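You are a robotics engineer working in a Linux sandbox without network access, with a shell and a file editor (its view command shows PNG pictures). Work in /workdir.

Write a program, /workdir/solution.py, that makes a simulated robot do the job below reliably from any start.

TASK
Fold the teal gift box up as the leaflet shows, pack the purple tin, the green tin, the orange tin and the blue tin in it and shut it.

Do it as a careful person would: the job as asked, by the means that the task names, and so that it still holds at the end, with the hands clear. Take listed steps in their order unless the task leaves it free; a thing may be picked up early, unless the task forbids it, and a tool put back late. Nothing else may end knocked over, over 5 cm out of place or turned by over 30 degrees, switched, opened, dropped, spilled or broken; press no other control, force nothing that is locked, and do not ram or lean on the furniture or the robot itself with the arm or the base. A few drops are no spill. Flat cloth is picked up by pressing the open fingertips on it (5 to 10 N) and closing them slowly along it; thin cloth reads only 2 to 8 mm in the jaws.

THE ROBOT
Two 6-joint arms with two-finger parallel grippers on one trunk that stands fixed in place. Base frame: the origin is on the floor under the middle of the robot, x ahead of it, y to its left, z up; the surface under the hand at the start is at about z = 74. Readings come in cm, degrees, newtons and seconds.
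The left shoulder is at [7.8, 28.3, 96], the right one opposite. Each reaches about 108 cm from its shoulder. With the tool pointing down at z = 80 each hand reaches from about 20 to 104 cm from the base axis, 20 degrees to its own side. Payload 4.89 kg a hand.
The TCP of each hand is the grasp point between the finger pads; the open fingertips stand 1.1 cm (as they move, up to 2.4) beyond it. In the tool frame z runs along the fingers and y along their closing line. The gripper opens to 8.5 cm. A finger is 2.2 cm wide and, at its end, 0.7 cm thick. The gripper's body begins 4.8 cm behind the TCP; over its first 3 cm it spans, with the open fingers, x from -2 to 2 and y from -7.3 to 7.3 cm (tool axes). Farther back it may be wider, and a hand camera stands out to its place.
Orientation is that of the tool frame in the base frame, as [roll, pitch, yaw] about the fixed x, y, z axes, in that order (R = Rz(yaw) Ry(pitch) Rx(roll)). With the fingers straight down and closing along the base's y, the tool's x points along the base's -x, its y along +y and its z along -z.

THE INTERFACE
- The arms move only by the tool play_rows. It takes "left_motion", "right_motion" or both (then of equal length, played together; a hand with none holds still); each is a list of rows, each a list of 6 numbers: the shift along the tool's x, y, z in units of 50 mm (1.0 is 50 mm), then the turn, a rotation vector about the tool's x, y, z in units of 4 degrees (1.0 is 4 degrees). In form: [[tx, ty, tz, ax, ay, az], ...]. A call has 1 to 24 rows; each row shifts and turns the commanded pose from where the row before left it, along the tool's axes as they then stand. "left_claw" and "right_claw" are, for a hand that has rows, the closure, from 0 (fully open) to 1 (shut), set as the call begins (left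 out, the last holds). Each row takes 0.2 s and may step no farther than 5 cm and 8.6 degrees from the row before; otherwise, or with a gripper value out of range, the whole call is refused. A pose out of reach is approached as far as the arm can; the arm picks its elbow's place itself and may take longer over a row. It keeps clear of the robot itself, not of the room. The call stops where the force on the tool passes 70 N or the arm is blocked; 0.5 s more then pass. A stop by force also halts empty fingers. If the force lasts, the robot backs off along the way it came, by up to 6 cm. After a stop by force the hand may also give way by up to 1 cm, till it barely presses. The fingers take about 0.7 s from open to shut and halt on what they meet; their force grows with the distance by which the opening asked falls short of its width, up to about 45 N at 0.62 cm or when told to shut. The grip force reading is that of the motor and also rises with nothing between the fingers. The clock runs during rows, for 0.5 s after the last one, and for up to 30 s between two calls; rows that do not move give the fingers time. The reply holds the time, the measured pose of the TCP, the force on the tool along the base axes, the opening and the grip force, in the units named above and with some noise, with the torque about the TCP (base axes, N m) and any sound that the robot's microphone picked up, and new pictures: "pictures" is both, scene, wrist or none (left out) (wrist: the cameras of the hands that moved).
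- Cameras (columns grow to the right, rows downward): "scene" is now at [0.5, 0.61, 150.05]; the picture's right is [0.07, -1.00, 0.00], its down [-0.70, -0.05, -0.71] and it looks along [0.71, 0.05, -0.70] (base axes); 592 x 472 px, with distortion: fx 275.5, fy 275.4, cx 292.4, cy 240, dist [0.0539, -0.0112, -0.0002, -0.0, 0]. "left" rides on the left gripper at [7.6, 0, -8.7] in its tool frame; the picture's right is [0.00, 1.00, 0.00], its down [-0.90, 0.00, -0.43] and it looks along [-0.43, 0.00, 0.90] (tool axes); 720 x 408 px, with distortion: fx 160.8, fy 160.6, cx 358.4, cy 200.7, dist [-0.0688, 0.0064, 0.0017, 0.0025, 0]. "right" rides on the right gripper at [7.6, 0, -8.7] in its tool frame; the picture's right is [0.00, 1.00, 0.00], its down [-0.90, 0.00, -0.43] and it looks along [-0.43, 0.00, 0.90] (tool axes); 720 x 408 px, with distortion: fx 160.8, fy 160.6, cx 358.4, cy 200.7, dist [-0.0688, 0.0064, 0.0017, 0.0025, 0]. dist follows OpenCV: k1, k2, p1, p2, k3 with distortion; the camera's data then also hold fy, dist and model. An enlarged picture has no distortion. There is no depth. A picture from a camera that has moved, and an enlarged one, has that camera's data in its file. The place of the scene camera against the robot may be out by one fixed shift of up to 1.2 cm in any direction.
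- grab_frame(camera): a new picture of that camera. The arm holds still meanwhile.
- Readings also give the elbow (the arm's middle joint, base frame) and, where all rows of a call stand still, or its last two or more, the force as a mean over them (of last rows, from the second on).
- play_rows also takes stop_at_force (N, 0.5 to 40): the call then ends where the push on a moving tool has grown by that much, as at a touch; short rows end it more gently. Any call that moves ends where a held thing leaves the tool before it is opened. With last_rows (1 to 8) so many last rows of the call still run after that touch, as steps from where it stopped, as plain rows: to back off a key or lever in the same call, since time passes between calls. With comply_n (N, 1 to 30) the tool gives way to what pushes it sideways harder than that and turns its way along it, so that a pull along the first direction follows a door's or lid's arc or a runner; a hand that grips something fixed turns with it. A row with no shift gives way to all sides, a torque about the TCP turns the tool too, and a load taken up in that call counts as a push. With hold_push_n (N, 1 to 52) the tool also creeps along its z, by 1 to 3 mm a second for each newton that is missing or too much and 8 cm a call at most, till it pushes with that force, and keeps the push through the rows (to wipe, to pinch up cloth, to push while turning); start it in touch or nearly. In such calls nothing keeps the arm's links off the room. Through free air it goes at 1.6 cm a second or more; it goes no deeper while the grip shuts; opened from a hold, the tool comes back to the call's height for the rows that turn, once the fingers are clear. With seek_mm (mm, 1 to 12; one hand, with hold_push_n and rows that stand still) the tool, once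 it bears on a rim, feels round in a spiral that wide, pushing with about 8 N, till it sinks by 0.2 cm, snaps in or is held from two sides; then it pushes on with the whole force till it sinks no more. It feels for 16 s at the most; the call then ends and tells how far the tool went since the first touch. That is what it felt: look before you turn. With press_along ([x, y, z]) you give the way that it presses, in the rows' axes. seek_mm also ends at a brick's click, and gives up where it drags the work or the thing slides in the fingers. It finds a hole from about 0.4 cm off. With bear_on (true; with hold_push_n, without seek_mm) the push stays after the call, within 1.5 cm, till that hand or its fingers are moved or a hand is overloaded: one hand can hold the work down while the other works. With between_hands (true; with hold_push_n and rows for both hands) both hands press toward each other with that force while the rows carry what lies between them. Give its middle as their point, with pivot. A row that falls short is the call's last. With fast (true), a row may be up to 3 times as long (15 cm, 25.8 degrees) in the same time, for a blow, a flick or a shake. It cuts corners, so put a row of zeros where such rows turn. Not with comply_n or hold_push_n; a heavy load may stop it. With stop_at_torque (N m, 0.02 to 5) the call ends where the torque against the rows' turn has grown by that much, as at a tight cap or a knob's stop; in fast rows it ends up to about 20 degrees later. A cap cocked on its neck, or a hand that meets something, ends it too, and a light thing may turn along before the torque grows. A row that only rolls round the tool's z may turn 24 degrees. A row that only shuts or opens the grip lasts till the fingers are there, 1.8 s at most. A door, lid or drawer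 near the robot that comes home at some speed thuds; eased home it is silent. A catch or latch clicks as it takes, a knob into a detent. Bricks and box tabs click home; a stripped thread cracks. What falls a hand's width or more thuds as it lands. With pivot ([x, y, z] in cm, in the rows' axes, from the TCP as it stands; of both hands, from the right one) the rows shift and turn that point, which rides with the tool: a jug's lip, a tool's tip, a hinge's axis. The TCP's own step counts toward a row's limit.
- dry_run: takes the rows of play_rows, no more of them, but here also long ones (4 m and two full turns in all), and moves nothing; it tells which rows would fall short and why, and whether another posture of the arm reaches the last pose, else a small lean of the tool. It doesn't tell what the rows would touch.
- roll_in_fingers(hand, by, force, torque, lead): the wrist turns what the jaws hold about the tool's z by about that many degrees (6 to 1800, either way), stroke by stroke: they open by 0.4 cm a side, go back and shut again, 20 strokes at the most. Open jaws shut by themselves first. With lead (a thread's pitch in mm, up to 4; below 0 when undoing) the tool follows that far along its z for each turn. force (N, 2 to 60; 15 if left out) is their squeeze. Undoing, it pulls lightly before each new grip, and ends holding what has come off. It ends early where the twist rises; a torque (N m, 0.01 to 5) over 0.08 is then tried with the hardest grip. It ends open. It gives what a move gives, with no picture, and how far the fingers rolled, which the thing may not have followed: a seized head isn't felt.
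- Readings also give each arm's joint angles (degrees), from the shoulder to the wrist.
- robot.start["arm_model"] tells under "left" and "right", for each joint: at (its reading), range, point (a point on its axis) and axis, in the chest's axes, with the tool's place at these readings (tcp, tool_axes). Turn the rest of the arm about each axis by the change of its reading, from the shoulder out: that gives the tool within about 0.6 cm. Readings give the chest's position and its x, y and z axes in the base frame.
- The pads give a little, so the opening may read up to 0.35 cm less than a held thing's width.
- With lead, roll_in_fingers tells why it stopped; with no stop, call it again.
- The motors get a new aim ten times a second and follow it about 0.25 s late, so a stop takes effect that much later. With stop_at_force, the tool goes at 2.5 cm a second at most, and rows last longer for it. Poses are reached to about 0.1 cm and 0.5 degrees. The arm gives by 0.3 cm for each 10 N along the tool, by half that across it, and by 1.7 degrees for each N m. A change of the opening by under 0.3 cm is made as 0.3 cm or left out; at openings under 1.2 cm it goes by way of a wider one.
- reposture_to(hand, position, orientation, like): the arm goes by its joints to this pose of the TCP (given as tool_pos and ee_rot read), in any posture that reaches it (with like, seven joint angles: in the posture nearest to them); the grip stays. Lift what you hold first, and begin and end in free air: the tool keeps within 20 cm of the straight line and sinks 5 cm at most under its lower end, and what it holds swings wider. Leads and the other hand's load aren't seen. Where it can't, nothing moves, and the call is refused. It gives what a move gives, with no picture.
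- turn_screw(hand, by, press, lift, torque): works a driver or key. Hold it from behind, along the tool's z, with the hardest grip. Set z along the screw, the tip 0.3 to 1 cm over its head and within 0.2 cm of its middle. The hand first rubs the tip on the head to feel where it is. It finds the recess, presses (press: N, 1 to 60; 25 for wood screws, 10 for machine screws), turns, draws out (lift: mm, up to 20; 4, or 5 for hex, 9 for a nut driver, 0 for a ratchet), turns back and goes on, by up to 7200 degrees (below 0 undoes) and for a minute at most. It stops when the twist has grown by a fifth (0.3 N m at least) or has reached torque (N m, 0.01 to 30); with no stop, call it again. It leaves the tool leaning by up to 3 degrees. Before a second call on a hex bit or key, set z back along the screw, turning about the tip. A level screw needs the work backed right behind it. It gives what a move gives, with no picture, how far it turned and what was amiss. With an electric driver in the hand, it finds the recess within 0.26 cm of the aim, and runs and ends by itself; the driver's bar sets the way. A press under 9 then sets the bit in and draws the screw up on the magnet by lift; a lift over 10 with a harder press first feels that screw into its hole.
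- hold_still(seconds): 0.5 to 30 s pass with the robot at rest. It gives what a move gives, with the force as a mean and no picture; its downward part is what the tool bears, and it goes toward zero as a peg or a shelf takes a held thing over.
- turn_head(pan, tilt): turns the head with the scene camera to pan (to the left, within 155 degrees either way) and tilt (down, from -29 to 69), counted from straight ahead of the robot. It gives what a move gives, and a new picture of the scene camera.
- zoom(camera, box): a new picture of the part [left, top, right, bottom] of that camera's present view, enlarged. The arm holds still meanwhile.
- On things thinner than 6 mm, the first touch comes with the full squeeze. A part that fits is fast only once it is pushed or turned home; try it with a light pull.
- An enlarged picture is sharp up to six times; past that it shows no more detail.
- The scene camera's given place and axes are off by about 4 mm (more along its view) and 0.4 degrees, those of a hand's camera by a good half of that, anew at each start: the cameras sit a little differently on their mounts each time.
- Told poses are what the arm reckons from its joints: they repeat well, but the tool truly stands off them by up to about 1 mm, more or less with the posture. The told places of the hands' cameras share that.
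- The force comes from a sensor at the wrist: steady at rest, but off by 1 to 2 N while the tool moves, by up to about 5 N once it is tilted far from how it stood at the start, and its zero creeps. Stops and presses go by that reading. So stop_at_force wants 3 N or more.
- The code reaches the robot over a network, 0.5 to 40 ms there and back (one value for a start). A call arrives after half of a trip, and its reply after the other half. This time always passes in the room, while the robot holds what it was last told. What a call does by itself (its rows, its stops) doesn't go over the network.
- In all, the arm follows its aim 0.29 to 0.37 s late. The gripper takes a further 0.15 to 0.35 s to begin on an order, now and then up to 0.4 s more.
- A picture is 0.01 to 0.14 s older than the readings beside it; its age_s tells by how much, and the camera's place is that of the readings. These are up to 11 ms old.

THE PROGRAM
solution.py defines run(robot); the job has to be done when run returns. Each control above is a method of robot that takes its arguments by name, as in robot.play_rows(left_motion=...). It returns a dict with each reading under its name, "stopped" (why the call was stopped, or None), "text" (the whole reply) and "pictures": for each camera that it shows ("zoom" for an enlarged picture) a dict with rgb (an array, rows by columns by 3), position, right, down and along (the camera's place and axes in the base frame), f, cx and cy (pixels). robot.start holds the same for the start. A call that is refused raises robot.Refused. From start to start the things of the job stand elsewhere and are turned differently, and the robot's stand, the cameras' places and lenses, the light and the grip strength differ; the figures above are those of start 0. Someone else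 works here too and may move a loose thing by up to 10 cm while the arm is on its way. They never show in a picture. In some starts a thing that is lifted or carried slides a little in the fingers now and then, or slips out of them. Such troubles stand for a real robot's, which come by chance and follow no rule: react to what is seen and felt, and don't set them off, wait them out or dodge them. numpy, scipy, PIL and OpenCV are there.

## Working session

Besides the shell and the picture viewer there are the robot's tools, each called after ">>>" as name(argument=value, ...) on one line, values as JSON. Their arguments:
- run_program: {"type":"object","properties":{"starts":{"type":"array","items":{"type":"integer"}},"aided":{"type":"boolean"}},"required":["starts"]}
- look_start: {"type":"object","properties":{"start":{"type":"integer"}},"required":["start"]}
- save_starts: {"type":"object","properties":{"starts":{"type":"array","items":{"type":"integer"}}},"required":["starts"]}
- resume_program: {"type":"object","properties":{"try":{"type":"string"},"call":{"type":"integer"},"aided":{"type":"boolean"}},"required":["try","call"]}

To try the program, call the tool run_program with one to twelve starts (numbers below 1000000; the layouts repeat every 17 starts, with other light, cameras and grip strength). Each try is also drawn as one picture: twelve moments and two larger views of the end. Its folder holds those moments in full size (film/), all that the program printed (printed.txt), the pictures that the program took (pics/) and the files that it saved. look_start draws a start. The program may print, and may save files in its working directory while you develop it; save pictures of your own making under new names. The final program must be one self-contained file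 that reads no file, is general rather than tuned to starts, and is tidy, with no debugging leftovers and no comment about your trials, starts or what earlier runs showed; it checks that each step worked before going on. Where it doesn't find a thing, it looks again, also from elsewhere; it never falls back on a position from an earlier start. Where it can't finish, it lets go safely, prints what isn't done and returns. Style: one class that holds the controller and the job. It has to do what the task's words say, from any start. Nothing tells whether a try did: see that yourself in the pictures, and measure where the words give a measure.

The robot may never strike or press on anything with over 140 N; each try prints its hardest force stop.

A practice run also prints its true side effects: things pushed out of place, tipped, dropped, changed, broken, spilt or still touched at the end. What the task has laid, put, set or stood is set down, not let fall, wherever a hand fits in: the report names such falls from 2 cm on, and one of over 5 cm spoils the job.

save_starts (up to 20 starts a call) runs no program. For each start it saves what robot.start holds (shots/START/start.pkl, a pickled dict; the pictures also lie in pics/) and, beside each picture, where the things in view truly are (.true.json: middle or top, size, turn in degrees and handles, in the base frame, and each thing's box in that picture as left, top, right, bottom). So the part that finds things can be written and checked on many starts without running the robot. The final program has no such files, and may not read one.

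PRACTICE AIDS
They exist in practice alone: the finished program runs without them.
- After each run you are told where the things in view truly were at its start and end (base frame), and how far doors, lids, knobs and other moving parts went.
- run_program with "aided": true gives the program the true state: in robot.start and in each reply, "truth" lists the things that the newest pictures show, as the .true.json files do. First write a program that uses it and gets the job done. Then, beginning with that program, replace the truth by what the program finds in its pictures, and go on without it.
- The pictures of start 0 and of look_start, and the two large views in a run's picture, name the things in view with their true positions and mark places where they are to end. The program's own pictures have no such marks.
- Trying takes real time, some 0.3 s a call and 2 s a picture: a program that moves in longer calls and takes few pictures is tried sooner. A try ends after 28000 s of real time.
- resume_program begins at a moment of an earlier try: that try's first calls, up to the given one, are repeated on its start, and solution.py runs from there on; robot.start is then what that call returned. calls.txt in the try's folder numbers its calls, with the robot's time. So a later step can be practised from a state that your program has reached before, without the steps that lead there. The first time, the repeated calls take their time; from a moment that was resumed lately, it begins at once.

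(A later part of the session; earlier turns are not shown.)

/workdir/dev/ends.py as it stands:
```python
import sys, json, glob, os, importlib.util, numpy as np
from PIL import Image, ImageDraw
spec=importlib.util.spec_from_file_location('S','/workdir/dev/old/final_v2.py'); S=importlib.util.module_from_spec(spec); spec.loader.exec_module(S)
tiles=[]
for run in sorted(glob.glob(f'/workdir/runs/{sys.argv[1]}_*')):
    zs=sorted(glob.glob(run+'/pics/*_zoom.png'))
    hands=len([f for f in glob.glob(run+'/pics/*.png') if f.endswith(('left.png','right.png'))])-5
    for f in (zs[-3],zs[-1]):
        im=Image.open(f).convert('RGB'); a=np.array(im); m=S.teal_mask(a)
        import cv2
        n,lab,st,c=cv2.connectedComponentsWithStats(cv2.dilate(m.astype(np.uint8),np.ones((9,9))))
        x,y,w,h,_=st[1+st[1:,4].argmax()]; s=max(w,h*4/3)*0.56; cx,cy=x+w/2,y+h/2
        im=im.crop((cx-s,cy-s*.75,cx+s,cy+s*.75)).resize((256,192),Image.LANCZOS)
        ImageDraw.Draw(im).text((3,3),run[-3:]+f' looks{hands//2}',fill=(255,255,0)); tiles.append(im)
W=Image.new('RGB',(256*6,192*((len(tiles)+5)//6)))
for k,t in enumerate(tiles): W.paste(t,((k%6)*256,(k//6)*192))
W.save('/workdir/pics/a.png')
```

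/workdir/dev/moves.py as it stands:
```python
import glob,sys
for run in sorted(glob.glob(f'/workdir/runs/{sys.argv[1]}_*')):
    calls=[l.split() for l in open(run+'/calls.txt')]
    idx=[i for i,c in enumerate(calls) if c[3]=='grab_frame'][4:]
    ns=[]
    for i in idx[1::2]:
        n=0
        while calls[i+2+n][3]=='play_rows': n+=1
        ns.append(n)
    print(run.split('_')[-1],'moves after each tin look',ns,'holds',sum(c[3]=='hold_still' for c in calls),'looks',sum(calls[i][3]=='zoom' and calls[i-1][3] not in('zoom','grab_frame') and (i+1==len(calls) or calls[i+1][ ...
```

View /workdir/pics/b.png

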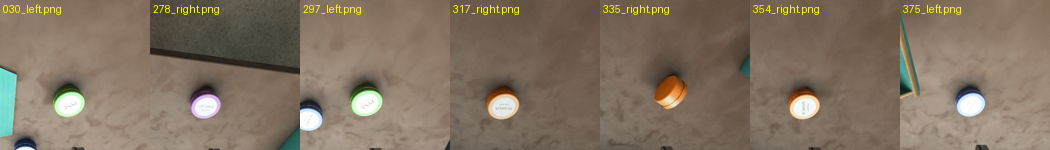

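>>> run_program(starts=[333,334,335,336,337,339,340,341])

```text
start 333: the program ran to its end; ended at 650 s after 298 calls; force stops 0; side effects: none; picture: runs/105_start333/film.png
truly, at the start (base frame, cm): teal gift box middle [74.5, -9.8, 74.1], turned 9.0 degrees; purple tin middle [76.1, -33.7, 75.1], turned -42.0 degrees; teal gift box inside top [74.5, -9.6, 74.3], turned 9.0 degrees; green tin middle [87.7, 28.7, 75.1], turned 72.0 degrees; orange tin middle [87.8, -34.6, 75.1], turned 175.0 degrees; blue tin middle [90.6, 18.8, 75.1], turned -74.0 degrees; teal gift box lid flap middle [69.9, 20.8, 74.1], turned to 0.0 degrees (shut 90.0, open 0.0); teal gift box left lid wing middle [62.0, 10.0, 74.1], turned to 0.0 degrees (shut 90.0, open 0.0); teal gift box lid middle [71.3, 11.1, 74.1], turned to 0.0 degrees (shut 90.0, open 0.0); teal gift box right lid wing middle [80.5, 12.8, 74.1], turned to 0.0 degrees (shut 90.0, open 0.0); teal gift box left front ear middle [66.0, -22.2, 74.1], turned to -0.0 degrees (shut 90.0, open 0.0); teal gift box left back ear middle [62.7, -0.7, 74.1], turned to 0.0 degrees (shut 90.0, open 0.0); teal gift box back wall middle [72.9, 0.9, 74.1], turned to -0.0 degrees (shut 90.0, open 0.0); teal gift box left side middle [64.3, -11.3, 74.1], turned to 0.0 degrees (shut 90.0, open 0.0); teal gift box right back ear middle [83.1, 2.4, 74.1], turned to 0.0 degrees (shut 90.0, open 0.0); teal gift box inner wall middle [76.8, -25.4, 74.1], turned to 0.0 degrees (shut 90.0, open 0.0)
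truly, at the end (base frame, cm): teal gift box middle [71.7, -7.1, 74.1], turned 0.0 degrees; purple tin middle [74.7, -10.1, 75.4], turned -94.0 degrees; teal gift box inside top [71.7, -6.9, 74.3], turned 0.0 degrees; green tin middle [75.0, -3.5, 75.4], turned 127.0 degrees; orange tin middle [68.5, -10.2, 75.4], turned -145.0 degrees; blue tin middle [68.5, -3.9, 75.4], turned -88.0 degrees
truly, parts that move: teal gift box lid flap turns from 90 (shut) to 0 (open) degrees: 0 at the start, 0 to 96.3 on the way, 85.3 at the end; teal gift box left lid wing turns from 90 (shut) to 0 (open) degrees: 0 at the start, 0 to 162.5 on the way, 95.8 at the end; teal gift box lid turns from 90 (shut) to 0 (open) degrees: 0 at the start, -0.5 to 94.2 on the way, 94.2 at the end; teal gift box right lid wing turns from 90 (shut) to 0 (open) degrees: 0 at the start, 0 to 163.6 on the way, 96.8 at the end; teal gift box left front ear turns from 90 (shut) to 0 (open) degrees: -0 at the start, -13.7 to 161 on the way, 89.5 at the end; teal gift box left back ear turns from 90 (shut) to 0 (open) degrees: 0 at the start, -13.7 to 151.5 on the way, 89.3 at the end; teal gift box back wall turns from 90 (shut) to 0 (open) degrees: -0 at the start, -0.3 to 87.2 on the way, 87.2 at the end; teal gift box left side turns from 90 (shut) to 0 (open) degrees: 0 at the start, 0 to 140.9 on the way, 89.4 at the end
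The box is folded, packed and shut.

start 334: the program ran to its end; ended at 710 s after 338 calls; force stops 0; side effects: none; picture: runs/105_start334/film.png
truly, at the start (base frame, cm): teal gift box middle [78.5, -9.0, 74.1], turned 14.0 degrees; purple tin middle [81.8, -32.9, 75.1], turned 172.0 degrees; teal gift box inside top [78.4, -8.9, 74.3], turned 14.0 degrees; green tin middle [71.9, 29.6, 75.1], turned 26.0 degrees; orange tin middle [73.7, -35.8, 75.1], turned 120.0 degrees; blue tin middle [88.8, 32.5, 75.1], turned 161.0 degrees; teal gift box left lid wing middle [64.1, 9.4, 74.1], turned to 0.0 degrees (shut 90.0, open 0.0); teal gift box lid flap middle [70.7, 21.0, 74.1], turned to 0.0 degrees (shut 90.0, open 0.0); teal gift box lid middle [73.2, 11.4, 74.1], turned to 0.0 degrees (shut 90.0, open 0.0); teal gift box left back ear middle [65.8, -1.2, 74.1], turned to 0.0 degrees (shut 90.0, open 0.0); teal gift box back wall middle [75.8, 1.5, 74.1], turned to -0.0 degrees (shut 90.0, open 0.0); teal gift box right lid wing middle [82.2, 14.1, 74.1], turned to 0.0 degrees (shut 90.0, open 0.0); teal gift box left side middle [68.5, -11.6, 74.1], turned to 0.0 degrees (shut 90.0, open 0.0); teal gift box right back ear middle [85.7, 4.0, 74.1], turned to 0.0 degrees (shut 90.0, open 0.0)
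truly, at the end (base frame, cm): teal gift box middle [76.3, -6.8, 74.1], turned 0.0 degrees; blue tin middle [73.2, -3.6, 75.4], turned 123.0 degrees
truly, parts that move: teal gift box left lid wing turns from 90 (shut) to 0 (open) degrees: 0 at the start, 0 to 160.8 on the way, 94.7 at the end; teal gift box lid flap turns from 90 (shut) to 0 (open) degrees: 0 at the start, 0 to 95.8 on the way, 85.9 at the end; teal gift box lid turns from 90 (shut) to 0 (open) degrees: 0 at the start, -0.5 to 93.6 on the way, 93.6 at the end; teal gift box left back ear turns from 90 (shut) to 0 (open) degrees: 0 at the start, -20.6 to 151.1 on the way, 89.3 at the end; teal gift box back wall turns from 90 (shut) to 0 (open) degrees: -0 at the start, -0.3 to 87.1 on the way, 87.1 at the end; teal gift box right lid wing turns from 90 (shut) to 0 (open) degrees: 0 at the start, 0 to 162.3 on the way, 96.1 at the end; teal gift box left side turns from 90 (shut) to 0 (open) degrees: 0 at the start, 0 to 143.3 on the way, 89.2 at the end; teal gift box right back ear turns from 90 (shut) to 0 (open) degrees: 0 at the start, -19.8 to 148.6 on the way, 85.2 at the end
The box is folded, packed and shut.

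start 335: the program ran to its end; ended at 791 s after 369 calls; force stops 0; side effects: none; picture: runs/105_start335/film.png
truly, at the start (base frame, cm): teal gift box middle [76.9, -22.6, 74.1], turned -2.0 degrees; purple tin middle [64.5, -40.5, 75.1], turned 178.0 degrees; teal gift box inside top [76.9, -22.4, 74.3], turned -2.0 degrees; green tin middle [85.1, 28.3, 75.1], turned -171.0 degrees; orange tin middle [88.0, -47.3, 75.1], turned 124.0 degrees; blue tin middle [68.3, 15.5, 75.1], turned -41.0 degrees; teal gift box left front ear middle [66.3, -33.3, 74.1], turned to -0.0 degrees (shut 90.0, open 0.0); teal gift box left lid wing middle [68.2, -0.9, 74.1], turned to 0.0 degrees (shut 90.0, open 0.0); teal gift box inner wall middle [76.5, -38.4, 74.1], turned to 0.0 degrees (shut 90.0, open 0.0); teal gift box wall top middle [76.5, -35.9, 74.1], turned to -0.0 degrees (shut 90.0, open 0.0); teal gift box front wall middle [76.6, -33.4, 74.1], turned to -0.0 degrees (shut 90.0, open 0.0); teal gift box left side middle [66.6, -22.3, 74.1], turned to 0.0 degrees (shut 90.0, open 0.0); teal gift box lid flap middle [77.9, 8.4, 74.1], turned to 0.0 degrees (shut 90.0, open 0.0); teal gift box left back ear middle [67.0, -11.5, 74.1], turned to 0.0 degrees (shut 90.0, open 0.0); teal gift box lid middle [77.6, -1.5, 74.1], turned to 0.0 degrees (shut 90.0, open 0.0); teal gift box right front ear middle [86.9, -34.0, 74.1], turned to -0.0 degrees (shut 90.0, open 0.0)
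truly, at the end (base frame, cm): teal gift box middle [77.2, -8.0, 74.1], turned -3.0 degrees; purple tin middle [80.3, -11.3, 75.4], turned 129.0 degrees; orange tin middle [73.9, -10.9, 75.4], turned 169.0 degrees; blue tin middle [74.4, -4.8, 75.4], turned -65.0 degrees
truly, parts that move: teal gift box left front ear turns from 90 (shut) to 0 (open) degrees: -0 at the start, -11.9 to 160.4 on the way, 89.5 at the end; teal gift box left lid wing turns from 90 (shut) to 0 (open) degrees: 0 at the start, 0 to 160.1 on the way, 94 at the end; teal gift box inner wall turns from 90 (shut) to 0 (open) degrees: 0 at the start, 0 to 108.6 on the way, 89.4 at the end; teal gift box wall top turns from 90 (shut) to 0 (open) degrees: -0 at the start, -0 to 97.7 on the way, 89.7 at the end; teal gift box front wall turns from 90 (shut) to 0 (open) degrees: -0 at the start, -0.2 to 93.2 on the way, 89.3 at the end; teal gift box left side turns from 90 (shut) to 0 (open) degrees: 0 at the start, 0 to 140.1 on the way, 89.3 at the end; teal gift box lid flap turns from 90 (shut) to 0 (open) degrees: 0 at the start, 0 to 95.8 on the way, 85.6 at the end; teal gift box left back ear turns from 90 (shut) to 0 (open) degrees: 0 at the start, -11.9 to 151.2 on the way, 89.3 at the end
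The box is folded, packed and shut.

start 336: the program ran to its end; ended at 744 s after 349 calls; force stops 0; side effects: none; picture: runs/105_start336/film.png
truly, at the start (base frame, cm): teal gift box middle [75.9, 4.2, 74.1], turned -13.0 degrees; purple tin middle [68.2, -19.3, 75.1], turned 40.0 degrees; teal gift box inside top [76.0, 4.4, 74.3], turned -13.0 degrees; green tin middle [84.0, 48.2, 75.1], turned 36.0 degrees; orange tin middle [76.5, -24.8, 75.1], turned 121.0 degrees; blue tin middle [71.9, 40.9, 75.1], turned -109.0 degrees; teal gift box left lid wing middle [71.6, 27.2, 74.1], turned to 0.0 degrees (shut 90.0, open 0.0); teal gift box left back ear middle [68.3, 17.0, 74.1], turned to 0.0 degrees (shut 90.0, open 0.0); teal gift box lid middle [80.6, 24.8, 74.1], turned to 0.0 degrees (shut 90.0, open 0.0); teal gift box back wall middle [78.3, 14.8, 74.1], turned to -0.0 degrees (shut 90.0, open 0.0); teal gift box lid flap middle [82.8, 34.4, 74.1], turned to 0.0 degrees (shut 90.0, open 0.0); teal gift box left side middle [65.9, 6.5, 74.1], turned to 0.0 degrees (shut 90.0, open 0.0); teal gift box left front ear middle [63.4, -4.2, 74.1], turned to -0.0 degrees (shut 90.0, open 0.0); teal gift box right lid wing middle [89.8, 23.0, 74.1], turned to 0.0 degrees (shut 90.0, open 0.0); teal gift box inner wall middle [72.4, -11.1, 74.1], turned to 0.0 degrees (shut 90.0, open 0.0); teal gift box wall top middle [72.9, -8.8, 74.1], turned to 0.0 degrees (shut 90.0, open 0.0)
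truly, at the end (base frame, cm): teal gift box middle [71.7, -7.1, 74.1], turned 1.0 degrees; orange tin middle [68.5, -10.1, 75.4], turned 153.0 degrees; blue tin middle [68.6, -4.1, 75.4], turned -152.0 degrees
truly, parts that move: teal gift box left lid wing turns from 90 (shut) to 0 (open) degrees: 0 at the start, 0 to 159.5 on the way, 93.3 at the end; teal gift box left back ear turns from 90 (shut) to 0 (open) degrees: 0 at the start, -14.2 to 149.3 on the way, 89.3 at the end; teal gift box lid turns from 90 (shut) to 0 (open) degrees: 0 at the start, -0.7 to 93.7 on the way, 93.7 at the end; teal gift box back wall turns from 90 (shut) to 0 (open) degrees: -0 at the start, -0.2 to 87.1 on the way, 87.1 at the end; teal gift box lid flap turns from 90 (shut) to 0 (open) degrees: 0 at the start, 0 to 95.7 on the way, 85.8 at the end; teal gift box left side turns from 90 (shut) to 0 (open) degrees: 0 at the start, 0 to 141.2 on the way, 89.2 at the end; teal gift box left front ear turns from 90 (shut) to 0 (open) degrees: -0 at the start, -14.3 to 160.1 on the way, 89.5 at the end; teal gift box right lid wing turns from 90 (shut) to 0 (open) degrees: 0 at the start, 0 to 161.3 on the way, 95.3 at the end
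The box is folded, packed and shut.

start 337: the program ran to its end; ended at 1250 s after 616 calls; force stops 0; side effects: none; picture: runs/105_start337/film.png
truly, at the start (base frame, cm): teal gift box middle [75.7, 4.3, 74.1], turned 177.0 degrees; purple tin middle [92.6, -24.8, 75.1], turned -34.0 degrees; teal gift box inside top [75.7, 4.1, 74.3], turned 177.0 degrees; green tin middle [82.5, 43.5, 75.1], turned -1.0 degrees; orange tin middle [67.3, -34.9, 75.1], turned 80.0 degrees; blue tin middle [69.4, 31.8, 75.1], turned -151.0 degrees; teal gift box right front ear middle [66.0, 15.8, 74.1], turned to -0.0 degrees (shut 90.0, open 0.0); teal gift box inner wall middle [76.5, 20.1, 74.1], turned to 0.0 degrees (shut 90.0, open 0.0); teal gift box wall top middle [76.4, 17.6, 74.1], turned to -0.0 degrees (shut 90.0, open 0.0); teal gift box right lid wing middle [65.4, -16.6, 74.1], turned to 0.0 degrees (shut 90.0, open 0.0); teal gift box front wall middle [76.2, 15.1, 74.1], turned to -0.0 degrees (shut 90.0, open 0.0); teal gift box right back ear middle [64.9, -6.0, 74.1], turned to 0.0 degrees (shut 90.0, open 0.0); teal gift box right side middle [65.4, 4.8, 74.1], turned to 0.0 degrees (shut 90.0, open 0.0); teal gift box lid middle [74.7, -16.8, 74.1], turned to 0.0 degrees (shut 90.0, open 0.0); teal gift box back wall middle [75.2, -6.5, 74.1], turned to -0.0 degrees (shut 90.0, open 0.0); teal gift box lid flap middle [74.3, -26.6, 74.1], turned to 0.0 degrees (shut 90.0, open 0.0)
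truly, at the end (base frame, cm): teal gift box middle [72.2, 7.3, 74.1], turned -176.0 degrees; purple tin middle [92.6, -24.8, 75.1], turned -34.0 degrees; teal gift box inside top [72.2, 7.1, 74.3], turned -176.0 degrees; green tin middle [82.5, 43.5, 75.1], turned -1.0 degrees; orange tin middle [67.3, -34.9, 75.1], turned 80.0 degrees; blue tin middle [69.4, 31.8, 75.1], turned -151.0 degrees
truly, parts that move: teal gift box right front ear turns from 90 (shut) to 0 (open) degrees: -0 at the start, -23.2 to 160.4 on the way, 87.8 at the end; teal gift box inner wall turns from 90 (shut) to 0 (open) degrees: 0 at the start, 0 to 133.6 on the way, 78.7 at the end; teal gift box wall top turns from 90 (shut) to 0 (open) degrees: -0 at the start, -0 to 75.3 on the way, 15.5 at the end; teal gift box right lid wing turns from 90 (shut) to 0 (open) degrees: 0 at the start, 0 to 0.1 on the way, 0 at the end; teal gift box front wall turns from 90 (shut) to 0 (open) degrees: -0 at the start, -0.2 to 92 on the way, 51.8 at the end; teal gift box right back ear turns from 90 (shut) to 0 (open) degrees: 0 at the start, -23.2 to 0.5 on the way, -9.1 at the end; teal gift box right side turns from 90 (shut) to 0 (open) degrees: 0 at the start, 0 to 144.3 on the way, 85.9 at the end; teal gift box lid turns from 90 (shut) to 0 (open) degrees: 0 at the start, -1 to 0.1 on the way, -0.6 at the end
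fold_tray: the inner wall's tabs don't click home
fold_tray: the inner wall's tabs don't click home
fold_tray: the inner wall's tabs don't click home
fold_tray: the inner wall's tabs don't click home
Not done: folding the sides and the front, folding the back ears, creasing the lid's wings and flap, raising the back wall, packing the tins, shutting the lid.

start 339: the program ran to its end; ended at 789 s after 404 calls; force stops 0; side effects: none; picture: runs/105_start339/film.png
truly, at the start (base frame, cm): teal gift box middle [72.5, 7.2, 74.1], turned 86.0 degrees; purple tin middle [65.1, -11.7, 75.1], turned 47.0 degrees; teal gift box inside top [72.4, 7.2, 74.3], turned 86.0 degrees; green tin middle [89.9, 27.4, 75.1], turned 61.0 degrees; orange tin middle [57.3, -17.6, 75.1], turned 119.0 degrees; blue tin middle [104.9, 23.8, 75.1], turned 132.0 degrees; teal gift box right back ear middle [62.6, 18.3, 74.1], turned to 0.0 degrees (shut 90.0, open 0.0); teal gift box right side middle [73.3, 17.5, 74.1], turned to 0.0 degrees (shut 90.0, open 0.0); teal gift box right lid wing middle [51.9, 18.2, 74.1], turned to 0.0 degrees (shut 90.0, open 0.0); teal gift box left back ear middle [61.0, -2.2, 74.1], turned to 0.0 degrees (shut 90.0, open 0.0); teal gift box left lid wing middle [50.5, -0.5, 74.1], turned to 0.0 degrees (shut 90.0, open 0.0); teal gift box back wall middle [61.7, 8.0, 74.1], turned to -0.0 degrees (shut 90.0, open 0.0); teal gift box right front ear middle [84.3, 16.6, 74.1], turned to -0.0 degrees (shut 90.0, open 0.0); teal gift box lid middle [51.5, 8.9, 74.1], turned to -0.0 degrees (shut 90.0, open 0.0); teal gift box left side middle [71.7, -3.1, 74.1], turned to 0.0 degrees (shut 90.0, open 0.0); teal gift box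 front wall middle [83.3, 6.4, 74.1], turned to -0.0 degrees (shut 90.0, open 0.0)
truly, at the end (base frame, cm): teal gift box middle [65.2, 7.1, 74.1], turned 136.0 degrees; purple tin middle [65.2, 3.0, 75.4], turned -73.0 degrees; teal gift box inside top [65.1, 7.0, 74.3], turned 136.0 degrees; green tin middle [69.7, 6.9, 75.4], turned 73.0 degrees; orange tin middle [60.6, 6.8, 75.4], turned 95.0 degrees; blue tin middle [65.1, 11.6, 75.4], turned 56.0 degrees
truly, parts that move: teal gift box right back ear turns from 90 (shut) to 0 (open) degrees: 0 at the start, -14.3 to 147 on the way, 89.3 at the end; teal gift box right side turns from 90 (shut) to 0 (open) degrees: 0 at the start, 0 to 141.2 on the way, 89.2 at the end; teal gift box right lid wing turns from 90 (shut) to 0 (open) degrees: 0 at the start, 0 to 160.3 on the way, 94.6 at the end; teal gift box left back ear turns from 90 (shut) to 0 (open) degrees: 0 at the start, -12.7 to 150.7 on the way, 86.4 at the end; teal gift box left lid wing turns from 90 (shut) to 0 (open) degrees: 0 at the start, 0 to 162.4 on the way, 96.1 at the end; teal gift box back wall turns from 90 (shut) to 0 (open) degrees: -0 at the start, -0.3 to 87.1 on the way, 87.1 at the end; teal gift box right front ear turns from 90 (shut) to 0 (open) degrees: -0 at the start, -14.3 to 159.2 on the way, 89.5 at the end; teal gift box lid turns from 90 (shut) to 0 (open) degrees: -0 at the start, -0.5 to 93 on the way, 93 at the end
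The box is folded, packed and shut.

start 340: the program ran to its end; ended at 739 s after 355 calls; force stops 0; side effects: none; picture: runs/105_start340/film.png
truly, at the start (base frame, cm): teal gift box middle [76.9, 8.8, 74.1], turned 9.0 degrees; purple tin middle [80.6, -19.3, 75.1], turned -122.0 degrees; teal gift box inside top [76.9, 9.0, 74.3], turned 9.0 degrees; green tin middle [62.9, 47.6, 75.1], turned 110.0 degrees; orange tin middle [84.1, -33.5, 75.1], turned 47.0 degrees; blue tin middle [95.4, 26.5, 75.1], turned 107.0 degrees; teal gift box left lid wing middle [64.2, 28.5, 74.1], turned to 0.0 degrees (shut 90.0, open 0.0); teal gift box left back ear middle [65.0, 17.8, 74.1], turned to 0.0 degrees (shut 90.0, open 0.0); teal gift box left front ear middle [68.5, -3.7, 74.1], turned to -0.0 degrees (shut 90.0, open 0.0); teal gift box lid middle [73.5, 29.7, 74.1], turned to 0.0 degrees (shut 90.0, open 0.0); teal gift box back wall middle [75.1, 19.5, 74.1], turned to -0.0 degrees (shut 90.0, open 0.0); teal gift box left side middle [66.7, 7.2, 74.1], turned to 0.0 degrees (shut 90.0, open 0.0); teal gift box lid flap middle [71.9, 39.4, 74.1], turned to 0.0 degrees (shut 90.0, open 0.0); teal gift box inner wall middle [79.4, -6.7, 74.1], turned to 0.0 degrees (shut 90.0, open 0.0); teal gift box wall top middle [79.0, -4.3, 74.1], turned to 0.0 degrees (shut 90.0, open 0.0); teal gift box front wall middle [78.6, -1.9, 74.1], turned to -0.0 degrees (shut 90.0, open 0.0)
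truly, at the end (base frame, cm): teal gift box middle [71.6, -7.1, 74.1], turned 1.0 degrees; purple tin middle [74.9, -10.1, 75.4], turned 176.0 degrees; blue tin middle [68.2, -3.8, 75.4], turned 80.0 degrees
truly, parts that move: teal gift box left lid wing turns from 90 (shut) to 0 (open) degrees: 0 at the start, 0 to 159.3 on the way, 93.4 at the end; teal gift box left back ear turns from 90 (shut) to 0 (open) degrees: 0 at the start, -22.8 to 150.4 on the way, 89.3 at the end; teal gift box left front ear turns from 90 (shut) to 0 (open) degrees: -0 at the start, -22.9 to 161.3 on the way, 89.5 at the end; teal gift box lid turns from 90 (shut) to 0 (open) degrees: 0 at the start, -0.5 to 93.5 on the way, 93.5 at the end; teal gift box back wall turns from 90 (shut) to 0 (open) degrees: -0 at the start, -0.3 to 87.1 on the way, 87.1 at the end; teal gift box left side turns from 90 (shut) to 0 (open) degrees: 0 at the start, 0 to 144.1 on the way, 89.2 at the end; teal gift box lid flap turns from 90 (shut) to 0 (open) degrees: 0 at the start, 0 to 97.7 on the way, 85.9 at the end; teal gift box inner wall turns from 90 (shut) to 0 (open) degrees: 0 at the start, 0 to 108 on the way, 89.6 at the end
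The box is folded, packed and shut.

start 341: the program ran to its end; ended at 708 s after 337 calls; force stops 0; side effects: none; picture: runs/105_start341/film.png
truly, at the start (base frame, cm): teal gift box middle [76.1, -11.7, 74.1], turned 32.0 degrees; purple tin middle [70.3, -37.5, 75.1], turned 18.0 degrees; teal gift box inside top [76.0, -11.6, 74.3], turned 32.0 degrees; green tin middle [75.3, 31.8, 75.1], turned 126.0 degrees; orange tin middle [71.9, -46.3, 75.1], turned -160.0 degrees; blue tin middle [79.3, 22.0, 75.1], turned -130.0 degrees; teal gift box lid flap middle [59.6, 14.5, 74.1], turned to 0.0 degrees (shut 90.0, open 0.0); teal gift box left front ear middle [73.2, -26.6, 74.1], turned to -0.0 degrees (shut 90.0, open 0.0); teal gift box left side middle [67.3, -17.2, 74.1], turned to 0.0 degrees (shut 90.0, open 0.0); teal gift box left lid wing middle [56.8, 1.4, 74.1], turned to 0.0 degrees (shut 90.0, open 0.0); teal gift box lid middle [64.8, 6.2, 74.1], turned to -0.0 degrees (shut 90.0, open 0.0); teal gift box left back ear middle [61.6, -8.1, 74.1], turned to 0.0 degrees (shut 90.0, open 0.0); teal gift box right lid wing middle [72.6, 11.4, 74.1], turned to 0.0 degrees (shut 90.0, open 0.0); teal gift box front wall middle [81.8, -20.9, 74.1], turned to -0.0 degrees (shut 90.0, open 0.0); teal gift box wall top middle [83.2, -23.0, 74.1], turned to -0.0 degrees (shut 90.0, open 0.0); teal gift box inner wall middle [84.5, -25.1, 74.1], turned to 0.0 degrees (shut 90.0, open 0.0)
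truly, at the end (base frame, cm): teal gift box middle [76.5, -7.0, 74.1], turned -1.0 degrees; blue tin middle [73.1, -3.4, 75.4], turned -160.0 degrees
truly, parts that move: teal gift box lid flap turns from 90 (shut) to 0 (open) degrees: 0 at the start, 0 to 95.6 on the way, 86 at the end; teal gift box left front ear turns from 90 (shut) to 0 (open) degrees: -0 at the start, -12.8 to 161.4 on the way, 89.5 at the end; teal gift box left side turns from 90 (shut) to 0 (open) degrees: 0 at the start, 0 to 140.5 on the way, 89.2 at the end; teal gift box left lid wing turns from 90 (shut) to 0 (open) degrees: 0 at the start, 0 to 160.2 on the way, 94.1 at the end; teal gift box lid turns from 90 (shut) to 0 (open) degrees: -0 at the start, -0.7 to 93.5 on the way, 93.5 at the end; teal gift box left back ear turns from 90 (shut) to 0 (open) degrees: 0 at the start, -12.8 to 150.6 on the way, 89.3 at the end; teal gift box right lid wing turns from 90 (shut) to 0 (open) degrees: 0 at the start, 0 to 159.7 on the way, 94.4 at the end; teal gift box front wall turns from 90 (shut) to 0 (open) degrees: -0 at the start, -0.2 to 92.9 on the way, 89.3 at the end
The box is folded, packed and shut.
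```

```bash
cd /workdir; cmp solution.py dev/old/final_v3.py && echo same; python3 dev/ends.py 105; python3 dev/moves.py 105; wc -l solution.py; ls runs | tail -15
```

```text
same
start333 moves after each tin look [10, 11, 10, 11] holds 10 looks 19
start334 moves after each tin look [10, 10, 6, 11, 10, 11] holds 10 looks 19
start335 moves after each tin look [11, 10, 10, 11, 10, 11] holds 10 looks 20
start336 moves after each tin look [11, 10, 10, 11, 10, 11] holds 10 looks 20
start337 moves after each tin look [] holds 5 looks 29
start339 moves after each tin look [11, 10, 11, 10, 11, 10, 10] holds 10 looks 18
start340 moves after each tin look [10, 10, 11, 10, 5, 11] holds 10 looks 19
start341 moves after each tin look [11, 10, 10, 11, 10, 11] holds 10 looks 19
1515 solution.py
104_start326
104_start327
104_start328
104_start329
104_start330
104_start331
104_start332
105_start333
105_start334
105_start335
105_start336
105_start337
105_start339
105_start340
105_start341
```

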